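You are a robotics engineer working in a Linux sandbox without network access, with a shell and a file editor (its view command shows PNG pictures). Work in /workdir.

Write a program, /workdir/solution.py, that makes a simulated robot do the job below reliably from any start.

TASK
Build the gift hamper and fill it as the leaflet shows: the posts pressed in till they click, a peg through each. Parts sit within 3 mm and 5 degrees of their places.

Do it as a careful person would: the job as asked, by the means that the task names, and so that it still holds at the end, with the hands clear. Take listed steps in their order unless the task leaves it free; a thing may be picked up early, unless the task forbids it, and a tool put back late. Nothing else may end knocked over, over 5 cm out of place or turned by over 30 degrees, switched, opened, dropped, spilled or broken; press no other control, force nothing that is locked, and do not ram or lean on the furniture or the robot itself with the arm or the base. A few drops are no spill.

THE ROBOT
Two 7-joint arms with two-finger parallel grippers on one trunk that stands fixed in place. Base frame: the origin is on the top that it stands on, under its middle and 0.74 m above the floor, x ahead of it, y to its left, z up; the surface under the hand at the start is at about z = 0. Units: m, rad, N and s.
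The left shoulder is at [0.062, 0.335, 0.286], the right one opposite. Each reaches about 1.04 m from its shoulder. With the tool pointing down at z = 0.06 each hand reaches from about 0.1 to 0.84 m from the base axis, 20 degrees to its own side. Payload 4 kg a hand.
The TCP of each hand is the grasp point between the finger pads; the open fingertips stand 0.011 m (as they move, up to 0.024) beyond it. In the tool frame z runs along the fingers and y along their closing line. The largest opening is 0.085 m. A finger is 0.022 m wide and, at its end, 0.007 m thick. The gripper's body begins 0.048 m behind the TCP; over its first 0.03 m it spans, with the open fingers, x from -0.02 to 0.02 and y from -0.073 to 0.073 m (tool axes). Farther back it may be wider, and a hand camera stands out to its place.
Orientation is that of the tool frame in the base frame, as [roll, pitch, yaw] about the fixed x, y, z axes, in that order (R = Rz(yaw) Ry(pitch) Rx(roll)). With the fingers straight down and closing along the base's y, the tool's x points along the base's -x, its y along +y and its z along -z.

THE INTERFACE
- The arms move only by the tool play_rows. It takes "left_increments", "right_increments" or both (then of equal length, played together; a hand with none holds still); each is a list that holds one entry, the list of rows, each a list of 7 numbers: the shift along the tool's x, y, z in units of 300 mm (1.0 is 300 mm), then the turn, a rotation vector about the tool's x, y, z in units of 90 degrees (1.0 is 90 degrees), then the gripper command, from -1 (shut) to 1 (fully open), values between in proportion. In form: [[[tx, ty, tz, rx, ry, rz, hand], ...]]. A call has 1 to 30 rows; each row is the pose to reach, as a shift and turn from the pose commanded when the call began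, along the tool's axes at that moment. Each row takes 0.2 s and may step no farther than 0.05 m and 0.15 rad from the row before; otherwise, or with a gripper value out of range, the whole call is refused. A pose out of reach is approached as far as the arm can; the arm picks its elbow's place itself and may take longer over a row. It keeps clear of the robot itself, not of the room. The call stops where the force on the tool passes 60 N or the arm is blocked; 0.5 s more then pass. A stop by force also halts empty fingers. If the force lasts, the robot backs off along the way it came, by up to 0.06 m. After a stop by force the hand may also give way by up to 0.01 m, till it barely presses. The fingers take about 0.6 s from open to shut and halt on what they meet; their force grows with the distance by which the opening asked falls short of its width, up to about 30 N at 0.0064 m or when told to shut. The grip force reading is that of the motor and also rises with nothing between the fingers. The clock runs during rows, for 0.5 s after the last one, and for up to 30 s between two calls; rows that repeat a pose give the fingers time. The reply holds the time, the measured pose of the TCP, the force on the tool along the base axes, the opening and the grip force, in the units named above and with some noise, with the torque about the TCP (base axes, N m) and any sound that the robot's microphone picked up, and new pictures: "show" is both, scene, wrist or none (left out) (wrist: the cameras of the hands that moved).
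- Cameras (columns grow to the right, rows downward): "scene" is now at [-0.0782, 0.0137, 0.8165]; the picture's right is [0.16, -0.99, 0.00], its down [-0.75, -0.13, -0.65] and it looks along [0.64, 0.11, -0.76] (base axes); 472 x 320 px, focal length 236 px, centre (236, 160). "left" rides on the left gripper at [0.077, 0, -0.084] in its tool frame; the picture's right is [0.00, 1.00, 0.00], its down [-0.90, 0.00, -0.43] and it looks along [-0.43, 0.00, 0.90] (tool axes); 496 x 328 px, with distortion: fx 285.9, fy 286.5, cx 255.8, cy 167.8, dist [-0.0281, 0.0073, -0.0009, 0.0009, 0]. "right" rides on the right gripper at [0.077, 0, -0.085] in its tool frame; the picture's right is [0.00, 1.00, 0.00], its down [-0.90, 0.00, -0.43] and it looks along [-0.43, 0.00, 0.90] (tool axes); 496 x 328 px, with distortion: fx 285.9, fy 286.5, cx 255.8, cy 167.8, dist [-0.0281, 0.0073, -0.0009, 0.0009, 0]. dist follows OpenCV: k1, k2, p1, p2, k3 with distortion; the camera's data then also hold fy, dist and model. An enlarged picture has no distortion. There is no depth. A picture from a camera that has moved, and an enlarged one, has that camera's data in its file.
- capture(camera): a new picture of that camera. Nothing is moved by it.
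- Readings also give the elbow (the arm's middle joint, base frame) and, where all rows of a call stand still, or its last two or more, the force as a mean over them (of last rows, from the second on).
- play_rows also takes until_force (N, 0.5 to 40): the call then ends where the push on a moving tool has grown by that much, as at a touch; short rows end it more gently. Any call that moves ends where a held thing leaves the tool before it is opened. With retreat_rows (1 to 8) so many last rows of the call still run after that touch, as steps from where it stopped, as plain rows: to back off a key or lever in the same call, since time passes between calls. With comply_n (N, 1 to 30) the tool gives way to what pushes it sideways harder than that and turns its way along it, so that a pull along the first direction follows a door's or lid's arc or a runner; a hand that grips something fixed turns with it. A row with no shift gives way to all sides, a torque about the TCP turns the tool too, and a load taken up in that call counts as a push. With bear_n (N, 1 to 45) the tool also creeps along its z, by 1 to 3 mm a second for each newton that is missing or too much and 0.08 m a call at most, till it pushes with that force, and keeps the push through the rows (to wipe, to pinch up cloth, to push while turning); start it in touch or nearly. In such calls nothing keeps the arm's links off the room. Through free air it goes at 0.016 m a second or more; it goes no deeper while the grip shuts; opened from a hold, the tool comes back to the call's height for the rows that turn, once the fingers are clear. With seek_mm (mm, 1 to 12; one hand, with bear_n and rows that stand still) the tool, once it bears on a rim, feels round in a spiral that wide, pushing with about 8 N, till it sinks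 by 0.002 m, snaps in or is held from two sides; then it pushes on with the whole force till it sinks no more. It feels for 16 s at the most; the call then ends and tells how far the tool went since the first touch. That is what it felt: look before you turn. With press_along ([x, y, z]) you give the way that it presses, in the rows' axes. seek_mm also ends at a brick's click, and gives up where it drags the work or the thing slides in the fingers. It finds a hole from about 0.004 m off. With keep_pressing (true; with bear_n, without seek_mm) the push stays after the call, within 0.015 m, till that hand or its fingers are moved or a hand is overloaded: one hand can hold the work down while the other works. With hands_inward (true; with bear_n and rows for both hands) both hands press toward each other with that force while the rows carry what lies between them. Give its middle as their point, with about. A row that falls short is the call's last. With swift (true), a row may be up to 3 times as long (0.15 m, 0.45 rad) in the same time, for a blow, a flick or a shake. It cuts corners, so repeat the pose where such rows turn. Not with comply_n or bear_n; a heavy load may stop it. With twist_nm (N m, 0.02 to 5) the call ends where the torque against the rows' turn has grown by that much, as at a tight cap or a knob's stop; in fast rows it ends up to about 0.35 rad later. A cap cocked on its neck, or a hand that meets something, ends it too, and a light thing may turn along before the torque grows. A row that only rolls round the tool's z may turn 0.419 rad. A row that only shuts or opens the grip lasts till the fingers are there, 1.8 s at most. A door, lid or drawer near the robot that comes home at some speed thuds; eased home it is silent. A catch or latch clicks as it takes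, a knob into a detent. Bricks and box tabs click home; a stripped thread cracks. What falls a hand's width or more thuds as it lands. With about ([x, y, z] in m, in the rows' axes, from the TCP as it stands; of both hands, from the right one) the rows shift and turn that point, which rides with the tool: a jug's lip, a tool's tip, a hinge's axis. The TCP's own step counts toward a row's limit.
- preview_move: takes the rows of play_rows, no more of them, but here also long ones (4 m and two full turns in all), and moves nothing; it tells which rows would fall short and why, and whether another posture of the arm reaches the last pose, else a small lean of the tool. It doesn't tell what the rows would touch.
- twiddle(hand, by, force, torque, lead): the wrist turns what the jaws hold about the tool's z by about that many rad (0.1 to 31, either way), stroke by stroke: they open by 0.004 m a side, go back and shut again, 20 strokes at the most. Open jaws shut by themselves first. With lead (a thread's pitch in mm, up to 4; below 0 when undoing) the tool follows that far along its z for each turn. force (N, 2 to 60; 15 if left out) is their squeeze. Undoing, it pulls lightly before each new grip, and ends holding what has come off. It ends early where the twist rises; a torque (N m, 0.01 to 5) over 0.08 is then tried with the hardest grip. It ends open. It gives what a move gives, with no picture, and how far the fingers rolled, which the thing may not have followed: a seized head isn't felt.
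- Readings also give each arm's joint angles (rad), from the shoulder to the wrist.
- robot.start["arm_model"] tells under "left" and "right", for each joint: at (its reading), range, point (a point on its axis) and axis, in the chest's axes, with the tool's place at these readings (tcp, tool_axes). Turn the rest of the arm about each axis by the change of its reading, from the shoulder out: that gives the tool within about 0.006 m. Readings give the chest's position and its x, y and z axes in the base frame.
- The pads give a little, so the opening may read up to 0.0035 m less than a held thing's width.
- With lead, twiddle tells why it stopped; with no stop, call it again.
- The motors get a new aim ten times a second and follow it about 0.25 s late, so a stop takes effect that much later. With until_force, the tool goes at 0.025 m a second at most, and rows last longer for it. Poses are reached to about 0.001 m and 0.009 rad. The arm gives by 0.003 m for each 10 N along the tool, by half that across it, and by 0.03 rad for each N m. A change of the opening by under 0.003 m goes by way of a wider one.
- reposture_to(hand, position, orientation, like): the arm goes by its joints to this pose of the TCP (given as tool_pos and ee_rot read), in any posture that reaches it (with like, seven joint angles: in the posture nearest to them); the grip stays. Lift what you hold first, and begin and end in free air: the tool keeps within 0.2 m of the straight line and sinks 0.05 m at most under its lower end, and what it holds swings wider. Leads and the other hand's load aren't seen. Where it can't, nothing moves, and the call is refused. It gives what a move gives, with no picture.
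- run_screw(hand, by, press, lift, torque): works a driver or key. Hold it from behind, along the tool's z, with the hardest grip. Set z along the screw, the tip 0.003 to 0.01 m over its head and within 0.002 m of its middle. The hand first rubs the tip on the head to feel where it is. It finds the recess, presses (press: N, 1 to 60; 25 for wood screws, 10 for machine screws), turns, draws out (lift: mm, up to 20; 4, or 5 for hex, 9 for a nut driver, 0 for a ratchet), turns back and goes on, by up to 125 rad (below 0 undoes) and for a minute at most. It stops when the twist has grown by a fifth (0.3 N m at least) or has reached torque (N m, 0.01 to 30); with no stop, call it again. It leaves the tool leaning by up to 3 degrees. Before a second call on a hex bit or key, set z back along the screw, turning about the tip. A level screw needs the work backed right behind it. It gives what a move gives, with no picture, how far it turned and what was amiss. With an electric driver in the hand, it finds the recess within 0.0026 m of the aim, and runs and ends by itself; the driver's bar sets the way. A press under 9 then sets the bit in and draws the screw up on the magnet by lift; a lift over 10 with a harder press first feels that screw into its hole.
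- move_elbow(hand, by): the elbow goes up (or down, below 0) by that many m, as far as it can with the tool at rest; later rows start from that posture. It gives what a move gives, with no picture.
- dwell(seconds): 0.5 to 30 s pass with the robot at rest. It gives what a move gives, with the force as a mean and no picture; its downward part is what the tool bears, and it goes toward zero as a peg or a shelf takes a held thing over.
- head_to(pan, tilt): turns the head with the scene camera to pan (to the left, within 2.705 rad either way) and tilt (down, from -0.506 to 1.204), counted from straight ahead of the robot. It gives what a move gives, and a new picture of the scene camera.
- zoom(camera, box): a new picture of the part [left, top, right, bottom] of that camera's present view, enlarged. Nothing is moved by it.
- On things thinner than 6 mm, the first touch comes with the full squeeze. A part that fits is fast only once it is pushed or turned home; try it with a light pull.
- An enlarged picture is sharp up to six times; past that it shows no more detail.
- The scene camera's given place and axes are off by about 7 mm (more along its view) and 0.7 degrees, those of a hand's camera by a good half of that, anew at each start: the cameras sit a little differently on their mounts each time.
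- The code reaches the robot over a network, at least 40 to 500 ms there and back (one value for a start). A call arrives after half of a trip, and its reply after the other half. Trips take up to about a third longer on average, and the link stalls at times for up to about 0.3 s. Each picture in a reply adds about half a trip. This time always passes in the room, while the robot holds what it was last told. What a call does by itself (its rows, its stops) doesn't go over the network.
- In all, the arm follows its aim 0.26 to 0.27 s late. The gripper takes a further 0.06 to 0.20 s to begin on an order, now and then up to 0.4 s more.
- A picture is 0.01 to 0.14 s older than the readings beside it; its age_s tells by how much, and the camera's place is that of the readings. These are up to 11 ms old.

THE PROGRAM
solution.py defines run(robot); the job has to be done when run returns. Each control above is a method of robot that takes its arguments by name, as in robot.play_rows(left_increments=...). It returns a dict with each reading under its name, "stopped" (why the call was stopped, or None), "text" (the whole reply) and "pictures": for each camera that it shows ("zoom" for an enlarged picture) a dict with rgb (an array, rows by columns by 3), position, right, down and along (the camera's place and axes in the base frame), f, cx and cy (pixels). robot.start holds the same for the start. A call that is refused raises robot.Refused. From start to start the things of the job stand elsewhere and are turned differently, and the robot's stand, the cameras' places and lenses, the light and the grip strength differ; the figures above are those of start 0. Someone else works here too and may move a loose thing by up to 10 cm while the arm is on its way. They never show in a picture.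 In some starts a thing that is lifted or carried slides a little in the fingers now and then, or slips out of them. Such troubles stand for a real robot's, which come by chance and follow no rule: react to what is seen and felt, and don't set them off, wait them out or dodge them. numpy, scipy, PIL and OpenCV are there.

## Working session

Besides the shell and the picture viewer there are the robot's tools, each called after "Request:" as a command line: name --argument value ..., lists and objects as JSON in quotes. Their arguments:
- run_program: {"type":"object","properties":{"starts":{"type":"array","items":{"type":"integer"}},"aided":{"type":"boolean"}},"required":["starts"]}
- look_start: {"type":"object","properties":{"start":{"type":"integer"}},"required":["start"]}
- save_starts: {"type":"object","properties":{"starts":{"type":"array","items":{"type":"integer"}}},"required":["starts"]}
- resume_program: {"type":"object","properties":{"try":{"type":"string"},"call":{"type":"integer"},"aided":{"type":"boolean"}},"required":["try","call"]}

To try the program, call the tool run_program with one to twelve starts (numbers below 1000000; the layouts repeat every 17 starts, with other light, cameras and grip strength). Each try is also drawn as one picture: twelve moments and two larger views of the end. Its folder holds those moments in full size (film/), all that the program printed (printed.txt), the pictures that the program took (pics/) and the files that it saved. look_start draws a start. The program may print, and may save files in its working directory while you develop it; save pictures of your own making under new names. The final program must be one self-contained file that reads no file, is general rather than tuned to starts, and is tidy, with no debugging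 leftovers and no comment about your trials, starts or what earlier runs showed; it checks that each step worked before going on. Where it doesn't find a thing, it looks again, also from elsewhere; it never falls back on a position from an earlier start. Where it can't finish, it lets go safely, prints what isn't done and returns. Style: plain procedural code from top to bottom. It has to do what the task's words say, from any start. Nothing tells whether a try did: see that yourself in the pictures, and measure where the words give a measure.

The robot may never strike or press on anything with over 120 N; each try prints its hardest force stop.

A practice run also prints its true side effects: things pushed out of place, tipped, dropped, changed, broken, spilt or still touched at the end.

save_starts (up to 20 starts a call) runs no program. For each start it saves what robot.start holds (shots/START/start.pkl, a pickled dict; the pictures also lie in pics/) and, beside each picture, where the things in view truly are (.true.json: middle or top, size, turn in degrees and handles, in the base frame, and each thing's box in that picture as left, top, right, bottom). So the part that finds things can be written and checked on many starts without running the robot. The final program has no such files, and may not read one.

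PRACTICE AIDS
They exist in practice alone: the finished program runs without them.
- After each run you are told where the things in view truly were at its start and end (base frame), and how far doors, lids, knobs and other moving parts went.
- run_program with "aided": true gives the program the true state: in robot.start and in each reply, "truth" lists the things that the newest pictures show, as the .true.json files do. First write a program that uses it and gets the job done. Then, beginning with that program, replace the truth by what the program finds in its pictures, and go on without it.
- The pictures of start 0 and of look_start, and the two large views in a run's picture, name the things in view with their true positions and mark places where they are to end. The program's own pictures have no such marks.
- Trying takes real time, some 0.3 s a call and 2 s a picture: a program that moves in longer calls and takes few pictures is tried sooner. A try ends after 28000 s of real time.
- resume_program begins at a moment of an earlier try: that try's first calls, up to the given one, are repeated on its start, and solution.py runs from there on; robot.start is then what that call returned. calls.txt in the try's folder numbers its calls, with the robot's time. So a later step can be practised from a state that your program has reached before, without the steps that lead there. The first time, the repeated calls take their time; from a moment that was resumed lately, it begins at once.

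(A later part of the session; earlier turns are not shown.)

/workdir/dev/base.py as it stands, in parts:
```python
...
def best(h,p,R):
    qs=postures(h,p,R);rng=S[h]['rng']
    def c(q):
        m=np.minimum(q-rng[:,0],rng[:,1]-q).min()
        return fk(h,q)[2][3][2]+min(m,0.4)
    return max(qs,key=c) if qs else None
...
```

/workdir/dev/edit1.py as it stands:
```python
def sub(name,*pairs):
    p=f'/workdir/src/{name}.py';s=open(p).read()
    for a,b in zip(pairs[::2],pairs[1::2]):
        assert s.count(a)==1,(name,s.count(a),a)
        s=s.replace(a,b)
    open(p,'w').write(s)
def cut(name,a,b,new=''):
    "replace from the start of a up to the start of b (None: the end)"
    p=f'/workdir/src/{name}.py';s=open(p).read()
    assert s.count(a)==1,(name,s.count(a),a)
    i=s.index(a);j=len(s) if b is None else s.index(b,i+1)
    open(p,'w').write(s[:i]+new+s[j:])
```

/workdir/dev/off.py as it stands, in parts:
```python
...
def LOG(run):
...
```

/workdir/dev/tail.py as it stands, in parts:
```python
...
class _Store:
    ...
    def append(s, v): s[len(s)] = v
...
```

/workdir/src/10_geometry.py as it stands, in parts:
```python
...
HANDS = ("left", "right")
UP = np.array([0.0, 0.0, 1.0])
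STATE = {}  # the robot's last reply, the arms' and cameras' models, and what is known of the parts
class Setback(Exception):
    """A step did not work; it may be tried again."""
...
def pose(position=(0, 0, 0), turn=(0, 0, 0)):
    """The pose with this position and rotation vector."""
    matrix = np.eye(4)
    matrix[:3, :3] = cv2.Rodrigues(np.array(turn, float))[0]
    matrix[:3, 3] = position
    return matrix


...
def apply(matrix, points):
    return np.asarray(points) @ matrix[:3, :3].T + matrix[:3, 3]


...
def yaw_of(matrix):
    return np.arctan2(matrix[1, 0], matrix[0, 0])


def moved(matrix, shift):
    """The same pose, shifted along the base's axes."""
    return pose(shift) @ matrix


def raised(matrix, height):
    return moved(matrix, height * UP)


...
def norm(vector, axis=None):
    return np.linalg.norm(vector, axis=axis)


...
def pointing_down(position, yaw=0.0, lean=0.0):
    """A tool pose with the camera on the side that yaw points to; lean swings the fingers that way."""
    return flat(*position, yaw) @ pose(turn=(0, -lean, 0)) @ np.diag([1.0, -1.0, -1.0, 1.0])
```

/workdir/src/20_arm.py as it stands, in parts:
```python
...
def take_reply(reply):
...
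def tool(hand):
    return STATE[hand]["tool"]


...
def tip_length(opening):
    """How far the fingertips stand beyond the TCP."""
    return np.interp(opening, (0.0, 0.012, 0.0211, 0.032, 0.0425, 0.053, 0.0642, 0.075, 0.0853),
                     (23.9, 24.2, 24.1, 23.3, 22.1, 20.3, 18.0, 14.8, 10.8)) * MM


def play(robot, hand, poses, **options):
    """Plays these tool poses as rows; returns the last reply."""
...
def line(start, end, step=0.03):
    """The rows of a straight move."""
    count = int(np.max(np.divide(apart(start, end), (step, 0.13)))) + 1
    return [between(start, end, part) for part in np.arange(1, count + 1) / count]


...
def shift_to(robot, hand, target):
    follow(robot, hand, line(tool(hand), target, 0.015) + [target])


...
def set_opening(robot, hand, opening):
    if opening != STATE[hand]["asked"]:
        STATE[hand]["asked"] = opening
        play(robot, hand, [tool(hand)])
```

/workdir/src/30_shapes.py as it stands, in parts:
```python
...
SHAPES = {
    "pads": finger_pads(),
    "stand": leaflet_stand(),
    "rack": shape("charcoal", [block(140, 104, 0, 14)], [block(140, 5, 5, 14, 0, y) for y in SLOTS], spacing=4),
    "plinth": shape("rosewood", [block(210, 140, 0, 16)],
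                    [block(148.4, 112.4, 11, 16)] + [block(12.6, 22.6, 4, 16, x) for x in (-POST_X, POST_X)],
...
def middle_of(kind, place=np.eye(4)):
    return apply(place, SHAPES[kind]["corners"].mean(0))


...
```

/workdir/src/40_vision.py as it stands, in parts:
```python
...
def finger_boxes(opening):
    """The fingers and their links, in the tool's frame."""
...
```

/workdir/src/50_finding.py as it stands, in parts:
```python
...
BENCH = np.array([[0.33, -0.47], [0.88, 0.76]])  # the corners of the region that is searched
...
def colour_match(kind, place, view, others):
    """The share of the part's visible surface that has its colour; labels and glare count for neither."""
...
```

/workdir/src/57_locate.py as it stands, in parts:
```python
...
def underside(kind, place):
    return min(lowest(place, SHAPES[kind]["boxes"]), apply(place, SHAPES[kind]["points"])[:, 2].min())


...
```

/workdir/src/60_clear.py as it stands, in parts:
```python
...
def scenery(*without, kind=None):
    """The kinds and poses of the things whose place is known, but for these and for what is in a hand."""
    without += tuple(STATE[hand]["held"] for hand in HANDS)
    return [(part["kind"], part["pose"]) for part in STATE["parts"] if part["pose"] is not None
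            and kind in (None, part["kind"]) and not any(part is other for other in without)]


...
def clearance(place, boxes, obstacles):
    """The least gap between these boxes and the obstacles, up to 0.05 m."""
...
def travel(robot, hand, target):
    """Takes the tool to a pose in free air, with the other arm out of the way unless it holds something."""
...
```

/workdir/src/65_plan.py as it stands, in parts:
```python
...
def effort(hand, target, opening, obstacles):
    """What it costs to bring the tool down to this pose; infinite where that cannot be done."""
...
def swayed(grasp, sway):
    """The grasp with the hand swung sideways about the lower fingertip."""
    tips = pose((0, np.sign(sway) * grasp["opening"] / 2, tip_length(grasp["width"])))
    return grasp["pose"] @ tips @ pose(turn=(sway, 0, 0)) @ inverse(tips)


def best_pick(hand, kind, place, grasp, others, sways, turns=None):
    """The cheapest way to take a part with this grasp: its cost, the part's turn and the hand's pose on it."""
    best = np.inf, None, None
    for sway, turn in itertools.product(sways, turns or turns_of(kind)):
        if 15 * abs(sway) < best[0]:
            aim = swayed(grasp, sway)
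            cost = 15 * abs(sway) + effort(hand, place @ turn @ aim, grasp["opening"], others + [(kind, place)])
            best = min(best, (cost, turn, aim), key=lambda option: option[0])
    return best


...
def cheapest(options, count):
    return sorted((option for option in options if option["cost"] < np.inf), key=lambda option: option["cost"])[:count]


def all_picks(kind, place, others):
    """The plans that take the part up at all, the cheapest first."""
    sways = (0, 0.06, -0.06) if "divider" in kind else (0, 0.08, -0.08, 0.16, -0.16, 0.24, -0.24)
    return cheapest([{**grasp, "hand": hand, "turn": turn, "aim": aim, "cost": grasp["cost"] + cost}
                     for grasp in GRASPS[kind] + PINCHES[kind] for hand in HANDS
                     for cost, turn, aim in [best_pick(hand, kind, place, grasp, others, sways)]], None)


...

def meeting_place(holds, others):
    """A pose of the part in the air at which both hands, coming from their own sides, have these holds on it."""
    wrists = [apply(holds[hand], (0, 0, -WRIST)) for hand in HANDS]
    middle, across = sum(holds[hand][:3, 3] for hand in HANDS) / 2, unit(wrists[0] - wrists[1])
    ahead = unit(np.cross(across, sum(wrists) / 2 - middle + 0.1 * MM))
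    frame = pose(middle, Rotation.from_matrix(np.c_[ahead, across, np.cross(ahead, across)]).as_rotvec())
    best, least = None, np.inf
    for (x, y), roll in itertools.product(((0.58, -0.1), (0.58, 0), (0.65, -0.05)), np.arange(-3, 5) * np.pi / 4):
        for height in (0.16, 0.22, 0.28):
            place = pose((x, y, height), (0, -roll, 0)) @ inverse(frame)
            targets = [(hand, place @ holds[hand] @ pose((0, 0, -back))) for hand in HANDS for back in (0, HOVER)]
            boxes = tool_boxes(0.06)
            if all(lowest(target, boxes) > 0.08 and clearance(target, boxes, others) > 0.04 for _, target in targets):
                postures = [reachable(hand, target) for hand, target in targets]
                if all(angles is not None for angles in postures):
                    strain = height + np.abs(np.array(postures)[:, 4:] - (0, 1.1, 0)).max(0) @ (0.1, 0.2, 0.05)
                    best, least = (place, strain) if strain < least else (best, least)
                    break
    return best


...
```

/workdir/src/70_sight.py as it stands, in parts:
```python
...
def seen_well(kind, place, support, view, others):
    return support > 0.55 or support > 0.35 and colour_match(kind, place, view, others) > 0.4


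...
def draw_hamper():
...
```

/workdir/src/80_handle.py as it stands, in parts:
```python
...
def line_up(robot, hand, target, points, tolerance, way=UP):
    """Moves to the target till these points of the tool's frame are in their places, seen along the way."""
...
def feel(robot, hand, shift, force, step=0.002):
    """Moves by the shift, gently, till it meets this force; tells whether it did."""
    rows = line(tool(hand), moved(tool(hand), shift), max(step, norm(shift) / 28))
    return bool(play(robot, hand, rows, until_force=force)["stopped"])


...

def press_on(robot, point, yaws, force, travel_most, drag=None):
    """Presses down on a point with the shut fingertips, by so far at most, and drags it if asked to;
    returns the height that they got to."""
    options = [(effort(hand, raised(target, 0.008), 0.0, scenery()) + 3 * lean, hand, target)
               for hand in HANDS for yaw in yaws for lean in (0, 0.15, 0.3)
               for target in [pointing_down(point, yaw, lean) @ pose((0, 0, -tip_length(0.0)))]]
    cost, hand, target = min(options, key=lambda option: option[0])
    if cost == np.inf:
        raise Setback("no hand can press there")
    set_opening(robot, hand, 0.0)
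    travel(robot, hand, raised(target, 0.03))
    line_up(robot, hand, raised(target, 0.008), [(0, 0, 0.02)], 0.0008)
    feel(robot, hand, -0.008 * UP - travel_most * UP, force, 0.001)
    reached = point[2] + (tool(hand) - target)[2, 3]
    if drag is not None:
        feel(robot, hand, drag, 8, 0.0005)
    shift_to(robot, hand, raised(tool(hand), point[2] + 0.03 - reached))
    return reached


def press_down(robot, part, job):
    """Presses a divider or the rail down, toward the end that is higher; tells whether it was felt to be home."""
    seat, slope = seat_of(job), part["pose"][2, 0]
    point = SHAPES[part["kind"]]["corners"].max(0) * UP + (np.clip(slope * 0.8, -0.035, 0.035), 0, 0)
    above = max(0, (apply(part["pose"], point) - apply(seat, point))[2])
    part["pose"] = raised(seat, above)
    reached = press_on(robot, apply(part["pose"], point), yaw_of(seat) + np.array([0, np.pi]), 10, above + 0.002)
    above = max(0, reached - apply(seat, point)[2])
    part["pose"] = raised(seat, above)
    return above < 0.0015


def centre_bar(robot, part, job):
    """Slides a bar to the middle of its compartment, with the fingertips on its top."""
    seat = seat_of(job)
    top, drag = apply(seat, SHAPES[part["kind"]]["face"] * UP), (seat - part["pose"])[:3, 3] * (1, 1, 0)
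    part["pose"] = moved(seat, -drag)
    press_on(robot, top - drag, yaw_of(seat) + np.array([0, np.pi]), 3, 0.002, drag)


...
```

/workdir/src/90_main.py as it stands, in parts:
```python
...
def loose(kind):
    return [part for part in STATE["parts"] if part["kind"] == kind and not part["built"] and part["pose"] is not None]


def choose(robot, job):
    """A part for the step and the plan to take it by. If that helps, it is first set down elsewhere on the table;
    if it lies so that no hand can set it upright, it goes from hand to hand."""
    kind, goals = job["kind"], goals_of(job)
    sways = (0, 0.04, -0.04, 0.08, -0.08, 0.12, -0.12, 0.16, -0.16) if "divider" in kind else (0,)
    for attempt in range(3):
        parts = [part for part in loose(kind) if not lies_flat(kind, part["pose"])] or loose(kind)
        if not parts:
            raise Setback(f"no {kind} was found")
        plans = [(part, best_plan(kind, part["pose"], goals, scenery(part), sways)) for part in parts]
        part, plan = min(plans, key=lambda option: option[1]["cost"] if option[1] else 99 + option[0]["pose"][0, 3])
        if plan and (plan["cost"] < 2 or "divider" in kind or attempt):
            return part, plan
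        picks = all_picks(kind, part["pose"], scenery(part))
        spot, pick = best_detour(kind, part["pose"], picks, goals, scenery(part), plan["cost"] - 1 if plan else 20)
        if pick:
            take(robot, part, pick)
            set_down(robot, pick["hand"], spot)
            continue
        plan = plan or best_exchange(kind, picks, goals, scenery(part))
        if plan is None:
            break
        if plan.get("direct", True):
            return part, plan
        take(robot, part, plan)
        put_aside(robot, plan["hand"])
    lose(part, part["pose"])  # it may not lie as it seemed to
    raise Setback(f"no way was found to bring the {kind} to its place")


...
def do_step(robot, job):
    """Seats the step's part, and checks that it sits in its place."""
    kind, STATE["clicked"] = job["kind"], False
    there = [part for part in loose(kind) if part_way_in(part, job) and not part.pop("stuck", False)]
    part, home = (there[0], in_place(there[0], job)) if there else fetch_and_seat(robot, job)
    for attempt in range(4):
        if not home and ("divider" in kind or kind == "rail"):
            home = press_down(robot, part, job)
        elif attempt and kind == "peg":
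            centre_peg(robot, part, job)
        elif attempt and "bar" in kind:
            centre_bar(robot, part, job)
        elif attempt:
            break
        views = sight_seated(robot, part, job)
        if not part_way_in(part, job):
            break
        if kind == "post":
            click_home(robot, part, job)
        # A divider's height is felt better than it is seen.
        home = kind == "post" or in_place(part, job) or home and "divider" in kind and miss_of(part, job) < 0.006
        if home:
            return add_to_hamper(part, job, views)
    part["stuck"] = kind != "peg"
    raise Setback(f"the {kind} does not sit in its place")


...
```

```bash
cd /workdir; export OMP_NUM_THREADS=1 OPENBLAS_NUM_THREADS=1; python3 - <<'E'
exec(open('/workdir/dev/edit1.py').read())
sub('70_sight','support > 0.35 and colour_match(kind, place, view, others) > 0.4','support > 0.35 and colour_match(kind, place, view, others) > 0.3')
sub('65_plan','''        if 15 * abs(sway) < best[0]:
            aim = swayed(grasp, sway)
            cost''','''        aim = swayed(grasp, sway)
        if 15 * abs(sway) < best[0] and clearance(place @ turn @ aim, finger_boxes(grasp["width"]), others) > 0:
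            cost''',
'''def meeting_place(''','''def best_slide(kind, place, others):
    """The shift along a free straight way that brings a part to where a hand can take it, or None."""
    boxes, above, options = SHAPES[kind]["boxes"], raised(place, 0.003), []
    least = min(clearance(above, boxes, others), 0.002) - 0.0015
    for angle in yaw_of(place) + np.arange(24) * np.pi / 12:
        for far in np.arange(1, 17) * 0.01:
            shift = far * np.array([np.cos(angle), np.sin(angle), 0])
            spare = clearance(moved(above, shift), boxes, others)
            if spare < least or np.any(np.abs((place[:3, 3] + shift)[:2] - BENCH.mean(0)) > np.ptp(BENCH, axis=0) / 2 - 0.06):
                break
            options.append({"shift": shift, "cost": 0.05 * far - spare})
    return next((option["shift"] for option in cheapest(options, 36)[::3]
                 if all_picks(kind, moved(place, option["shift"]), others)), None)


def meeting_place(''')
cut('80_handle','def press_on(','def press_down(','''def press_on(robot, point, yaws, force, travel_most, drag=np.zeros(3)):
    """Presses down on a point with the shut fingertips, by so far at most, and drags it if asked to;
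    returns the height that they got to."""
    options = [(max(effort(hand, moved(target, shift + 0.008 * UP), 0.0, scenery()) for shift in (0, drag / 2, drag))
                + 3 * lean, hand, target) for hand in HANDS for yaw in yaws for lean in (0, 0.15, 0.3)
               for target in [pointing_down(point, yaw, lean) @ pose((0, 0, -tip_length(0.0)))]]
    cost, hand, target = min(options, key=lambda option: option[0])
    if cost == np.inf:
        raise Setback("no hand can press there")
    set_opening(robot, hand, 0.0)
    travel(robot, hand, raised(target, 0.03))
    line_up(robot, hand, raised(target, 0.008), [(0, 0, 0.02)], 0.0008)
    touched = feel(robot, hand, -0.008 * UP - travel_most * UP, force, 0.001)
    reached = point[2] + (tool(hand) - target)[2, 3]
    if touched and drag.any():
        rows = line(tool(hand), moved(tool(hand), drag), max(0.001, norm(drag) / 23))
        play(robot, hand, [tool(hand)] * 3 + rows + rows[-1:], bear_n=force, press_along=(-tool(hand)[2, :3]).tolist())
    shift_to(robot, hand, raised(tool(hand), point[2] + 0.03 - reached))
    return reached


def slide_clear(robot, part):
    """Slides a part that no hand can take to where one can, with the fingertips on its top."""
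    kind, place = part["kind"], part["pose"]
    shift = best_slide(kind, place, scenery(part))
    if shift is not None:
        top = np.r_[middle_of(kind, place)[:2], apply(place, SHAPES[kind]["corners"])[:, 2].max()]
        press_on(robot, top, yaw_of(place) + np.arange(8) * np.pi / 4, 6, top[2] - underside(kind, place), shift)
        part["pose"] = moved(place, shift)


''')
sub('80_handle','np.array([0, np.pi]), 3, 0.002, drag)','np.array([0, np.pi]), 7, 0.005, drag)')
sub('90_main','''        picks = all_picks(kind, part["pose"], scenery(part))
''','''        picks = all_picks(kind, part["pose"], scenery(part))
        if not picks:
            slide_clear(robot, part)
            break
''','''part["stuck"] = kind != "peg"''','''part["stuck"] = kind != "peg" and "bar" not in kind''')
E
cat > dev/t33.py <<'E'
exec(open('/workdir/dev/off.py').read())
D=LOG(sys.argv[1]);n,job,st=D['choices'][int(sys.argv[2])];STATE.update(pickle.loads(st));take_reply(D['calls'][-1][2]);draw_hamper()
part=loose(job['kind'])[0];kind=job['kind'];print(n,kind,part['pose'].round(3))
t=time.time();print(len(all_picks(kind,part['pose'],scenery(part))),time.time()-t)
t=time.time();s=best_slide(kind,part['pose'],scenery(part));print(s,time.time()-t)
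if s is not None:
    p=moved(part['pose'],s);print(clearance(p,SHAPES[kind]['boxes'],scenery(part)),len(all_picks(kind,p,scenery(part))))
E
python3 dev/t33.py 024_start306 -1
```

```text
614 plain divider [[-0.277  0.     0.961  0.602]
 [ 0.961  0.     0.277  0.114]
 [-0.     1.    -0.     0.002]
 [ 0.     0.     0.     1.   ]]
0 9.923500299453735
[-0.02767285  0.09609482  0.        ] 102.18777322769165
0.0034525424677377403 24
```

```bash
cd /workdir && ls && wc -l src/* && cat mk.sh && ls dev && ls runs | tail -30
```

```text
__pycache__
acc.pkl
dev
mk.sh
mont.py
pics
runs
shots
solution.py
src
start0
tr.py
    94 src/10_geometry.py
   164 src/20_arm.py
   166 src/30_shapes.py
   274 src/40_vision.py
    83 src/50_finding.py
   104 src/55_detect.py
   178 src/57_locate.py
   130 src/60_clear.py
   284 src/65_plan.py
    42 src/68_steps.py
   311 src/70_sight.py
   338 src/80_handle.py
   159 src/90_main.py
  2327 total
#!/bin/bash
cd /workdir; cat src/*.py "$@" > solution.py; python3 -m py_compile solution.py
base.py
brief.sh
collect.py
dims.py
e1.py
edit1.py
ends.py
holds.pkl
ins.py
layouts.pkl
lg.sh
loads.py
names.py
off.py
ortho.py
plan.py
plan2.py
plan3.py
prep.pkl
prep.py
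resume.pkl
resume.sh
show.py
src_bak_019
src_bak_020
src_bak_022
src_bak_024
src_bak_2149
src_bak_ctx5
src_bak_ctx7
state0.pkl
state1.pkl
state11.pkl
state13.pkl
state14.pkl
state2.pkl
state4.pkl
state7.pkl
state8.pkl
state9.pkl
t1.py
t10.py
t11.py
t12.py
t13.py
t14.py
t15.py
t16.py
t17.py
t18.py
t19.py
t2.py
t20.py
t21.py
t22.py
t23.py
t24.py
t25.py
t26.py
t27.py
t28.py
t29.py
t3.py
t30.py
t31.py
t32.py
t33.py
t4.py
t5.py
t6.py
t7.py
t8.py
t9.py
tail.py
x1.py
x2.py
x3.py
020_start110
020_start111
020_start112
020_start122
020_start124
020_start126
021_start108
022_start200
022_start201
022_start202
022_start203
022_start204
022_start205
022_start206
022_start207
022_start208
022_start209
023_start205
024_start300
024_start301
024_start302
024_start303
024_start304
024_start305
024_start306
024_start307
024_start308
024_start309
024_start310
024_start311
```

```bash
cd /workdir && cat src/10_geometry.py src/20_arm.py
```

```text
"""Builds the gift hamper of the leaflet and fills it.

Every part is found in the wrist cameras' pictures by fitting the edges of its shape, is gripped,
measured again in the hand, set into its place by sight and feel, and checked there.
Poses are 4 x 4 matrices in the base frame, in metres; the parts' drawings are in millimetres.
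"""
import itertools

import cv2
import numpy as np
from scipy.optimize import linear_sum_assignment
from scipy.spatial.transform import Rotation

MM = 0.001
HANDS = ("left", "right")
UP = np.array([0.0, 0.0, 1.0])
STATE = {}  # the robot's last reply, the arms' and cameras' models, and what is known of the parts


class Setback(Exception):
    """A step did not work; it may be tried again."""


# ---------------------------------------------------------------- poses

def pose(position=(0, 0, 0), turn=(0, 0, 0)):
    """The pose with this position and rotation vector."""
    matrix = np.eye(4)
    matrix[:3, :3] = cv2.Rodrigues(np.array(turn, float))[0]
    matrix[:3, 3] = position
    return matrix


def flat(x, y, z=0.0, yaw=0.0):
    return pose((x, y, z), (0, 0, yaw))


def inverse(matrix):
    return np.linalg.inv(matrix)


def apply(matrix, points):
    return np.asarray(points) @ matrix[:3, :3].T + matrix[:3, 3]


def turn_of(matrix):
    return Rotation.from_matrix(matrix[:3, :3]).as_rotvec()


def yaw_of(matrix):
    return np.arctan2(matrix[1, 0], matrix[0, 0])


def moved(matrix, shift):
    """The same pose, shifted along the base's axes."""
    return pose(shift) @ matrix


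def raised(matrix, height):
    return moved(matrix, height * UP)


def apart(first, second):
    """The distance and the angle between two poses."""
    return norm(first[:3, 3] - second[:3, 3]), norm(turn_of(inverse(first) @ second))


def differ(first, second, distance, angle):
    return bool(np.any(np.array(apart(first, second)) > (distance, angle)))


def between(start, end, part):
    """The pose this part of the way from the start to the end."""
    return moved(start @ pose(turn=part * turn_of(inverse(start) @ end)), part * (end - start)[:3, 3])


def norm(vector, axis=None):
    return np.linalg.norm(vector, axis=axis)


def unit(vector):
    return vector / norm(vector)


def about(point, turn):
    """The turn about this point."""
    return pose(point, turn) @ pose(-np.asarray(point))


def pointing_down(position, yaw=0.0, lean=0.0):
    """A tool pose with the camera on the side that yaw points to; lean swings the fingers that way."""
    return flat(*position, yaw) @ pose(turn=(0, -lean, 0)) @ np.diag([1.0, -1.0, -1.0, 1.0])


# ---------------------------------------------------------------- the arms' kinematics

WRIST = 0.3095  # from the wrist's bending joint to the TCP
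REACH = 0.728  # from the shoulder to that joint, with the elbow still a little bent


def read_arms(start):
    chest = np.array(start["chest position"])
    for hand in HANDS:
        model = start["arm_model"][hand]
        axes = np.array(model["axis"])
        tcp = pose(chest + model["tcp"], Rotation.from_matrix(np.transpose(model["tool_axes"])).as_rotvec())
        STATE[hand] = {"at": np.array(model["at"]), "range": np.array(model["range"]), "tcp": tcp,
                       "points": chest + model["point"], "axes": axes / norm(axes, 1)[:, None],
                       "asked": 0.0853, "held": None, "mount": np.eye(4)}


def forward(hand, angles):
    """The tool's pose, and each joint's point and axis, at these joint angles."""
    arm = STATE[hand]
    turn, shift, points, axes = np.eye(3), np.zeros(3), [], []
    for point, axis, change in zip(arm["points"], arm["axes"], angles - arm["at"]):
        points.append(turn @ point + shift)
        axes.append(turn @ axis)
        turn = turn @ cv2.Rodrigues(axis * change)[0]
        shift = points[-1] - turn @ point
    whole = np.eye(4)
    whole[:3, :3], whole[:3, 3] = turn, shift
    return whole @ arm["tcp"], np.array(points), np.array(axes)


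def stretch(hand, target):
    """How far the wrist is from the shoulder when the tool is at the target."""
    return norm(apply(target, (0, 0, -WRIST)) - STATE[hand]["points"][1])


def posture(hand, target):
    """Joint angles with the elbow up that put the tool at the target, or None."""
    if not 0.3 < stretch(hand, target) < REACH:
        return None
    arm = STATE[hand]
    wrist = apply(target, (0, 0, -WRIST)) - arm["points"][1]
    angles = np.array([np.arctan2(wrist[1], wrist[0]) * arm["axes"][0][2], 0.7, 0.0, 1.3, 0.0, 1.1, 0.0])
    now, _, axes = forward(hand, angles)
    angles[6] = turn_of(target @ inverse(now)) @ axes[6]
    for _ in range(40):
        now, points, axes = forward(hand, angles)
        error = np.r_[target[:3, 3] - now[:3, 3], 0.3 * turn_of(target @ inverse(now))]
        if norm(error) < 0.5 * MM:
            angles[6] = (angles[6] + np.pi) % (2 * np.pi) - np.pi
            inside = np.minimum(angles - arm["range"][:, 0], arm["range"][:, 1] - angles)
            return angles if inside.min() > 0.12 and abs(angles[6]) < 2.75 and angles[5] > 0.15 else None
        jacobian = np.vstack([np.cross(axes, now[:3, 3] - points).T, 0.3 * axes.T])
        jacobian[:, 2] = 0
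        step = jacobian.T @ np.linalg.solve(jacobian @ jacobian.T + 2e-5 * np.eye(6), error)
        angles = angles + step * min(1.0, 0.4 / np.abs(step).max())
    return None


# ---------------------------------------------------------------- moving

FULL_OPENING = 0.0853


def reading(hand, name):
    return np.array(STATE["reply"][hand + "_" + name])


def take_reply(reply):
    STATE["reply"] = reply
    STATE["clicked"] = STATE.get("clicked") or any(sound in str(reply.get("heard")) for sound in ("snap", "click"))
    for hand in HANDS:
        turn = Rotation.from_euler("xyz", reading(hand, "ee_rot")).as_rotvec()
        STATE[hand]["tool"] = pose(reading(hand, "tool_pos"), turn)
    return reply


def tool(hand):
    return STATE[hand]["tool"]


def other_hand(hand):
    return HANDS[1 - HANDS.index(hand)]


def load_pose(hand):
    return tool(hand) @ STATE[hand]["in hand"]


def load_corners(hand):
    """The corners of the held part, in the tool's frame."""
    return apply(STATE[hand]["in hand"], SHAPES[STATE[hand]["held"]["kind"]]["corners"])


def holding_at(hand, place):
    """The tool's pose that has the held part at this pose."""
    return place @ inverse(STATE[hand]["in hand"])


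def tip_length(opening):
    """How far the fingertips stand beyond the TCP."""
    return np.interp(opening, (0.0, 0.012, 0.0211, 0.032, 0.0425, 0.053, 0.0642, 0.075, 0.0853),
                     (23.9, 24.2, 24.1, 23.3, 22.1, 20.3, 18.0, 14.8, 10.8)) * MM


def play(robot, hand, poses, **options):
    """Plays these tool poses as rows; returns the last reply."""
    back = inverse(tool(hand))
    grip = 2 * STATE[hand]["asked"] / FULL_OPENING - 1
    rows = [[*map(float, (back @ p)[:3, 3] / 0.3), *map(float, turn_of(back @ p) / (np.pi / 2)), float(grip)]
            for p in poses]
    reply = take_reply(robot.play_rows(**{hand + "_increments": [rows]}, **options))
    for holder in HANDS:
        part, slipped = STATE[holder]["held"], holder == hand and "left the tool" in str(reply["stopped"])
        if part and (slipped or reading(holder, "opening") < 0.0015):
            STATE[holder]["held"] = None
            lose(part, load_pose(holder))
            set_opening(robot, holder, STATE[holder]["width"])
            raise Setback(f"the {part['kind']} slipped out of the fingers")
    return reply


def lose(part, place):
    """Notes that the part may lie anyhow near this pose."""
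    part.update({"pose": None, "lost at": place})


def line(start, end, step=0.03):
    """The rows of a straight move."""
    count = int(np.max(np.divide(apart(start, end), (step, 0.13)))) + 1
    return [between(start, end, part) for part in np.arange(1, count + 1) / count]


def follow(robot, hand, rows):
    """Plays any number of rows through free air."""
    for first in range(0, len(rows), 28):
        ahead = rows[first:first + 28]
        reply = play(robot, hand, (line(tool(hand), ahead[0], 0.045) + ahead[1:])[:30])
        if reply["stopped"]:
            raise Setback("a move was stopped: " + reply["stopped"])


def shift_to(robot, hand, target):
    follow(robot, hand, line(tool(hand), target, 0.015) + [target])


def raise_elbow(robot, hand):
    """The arm lets its elbow sink as it goes; the plans count on an elbow that is up."""
    if abs(reading(hand, "joint angles")[2]) > 0.45:
        take_reply(robot.move_elbow(hand=hand, by=0.1))


def repose(robot, hand, target):
    """Takes the arm to the target by its joints, into the posture with the elbow up."""
    take_reply(robot.reposture_to(hand=hand, position=target[:3, 3].tolist(), like=posture(hand, target).tolist(),
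                                  orientation=Rotation.from_matrix(target[:3, :3]).as_euler("xyz").tolist()))


def set_opening(robot, hand, opening):
    if opening != STATE[hand]["asked"]:
        STATE[hand]["asked"] = opening
        play(robot, hand, [tool(hand)])
```

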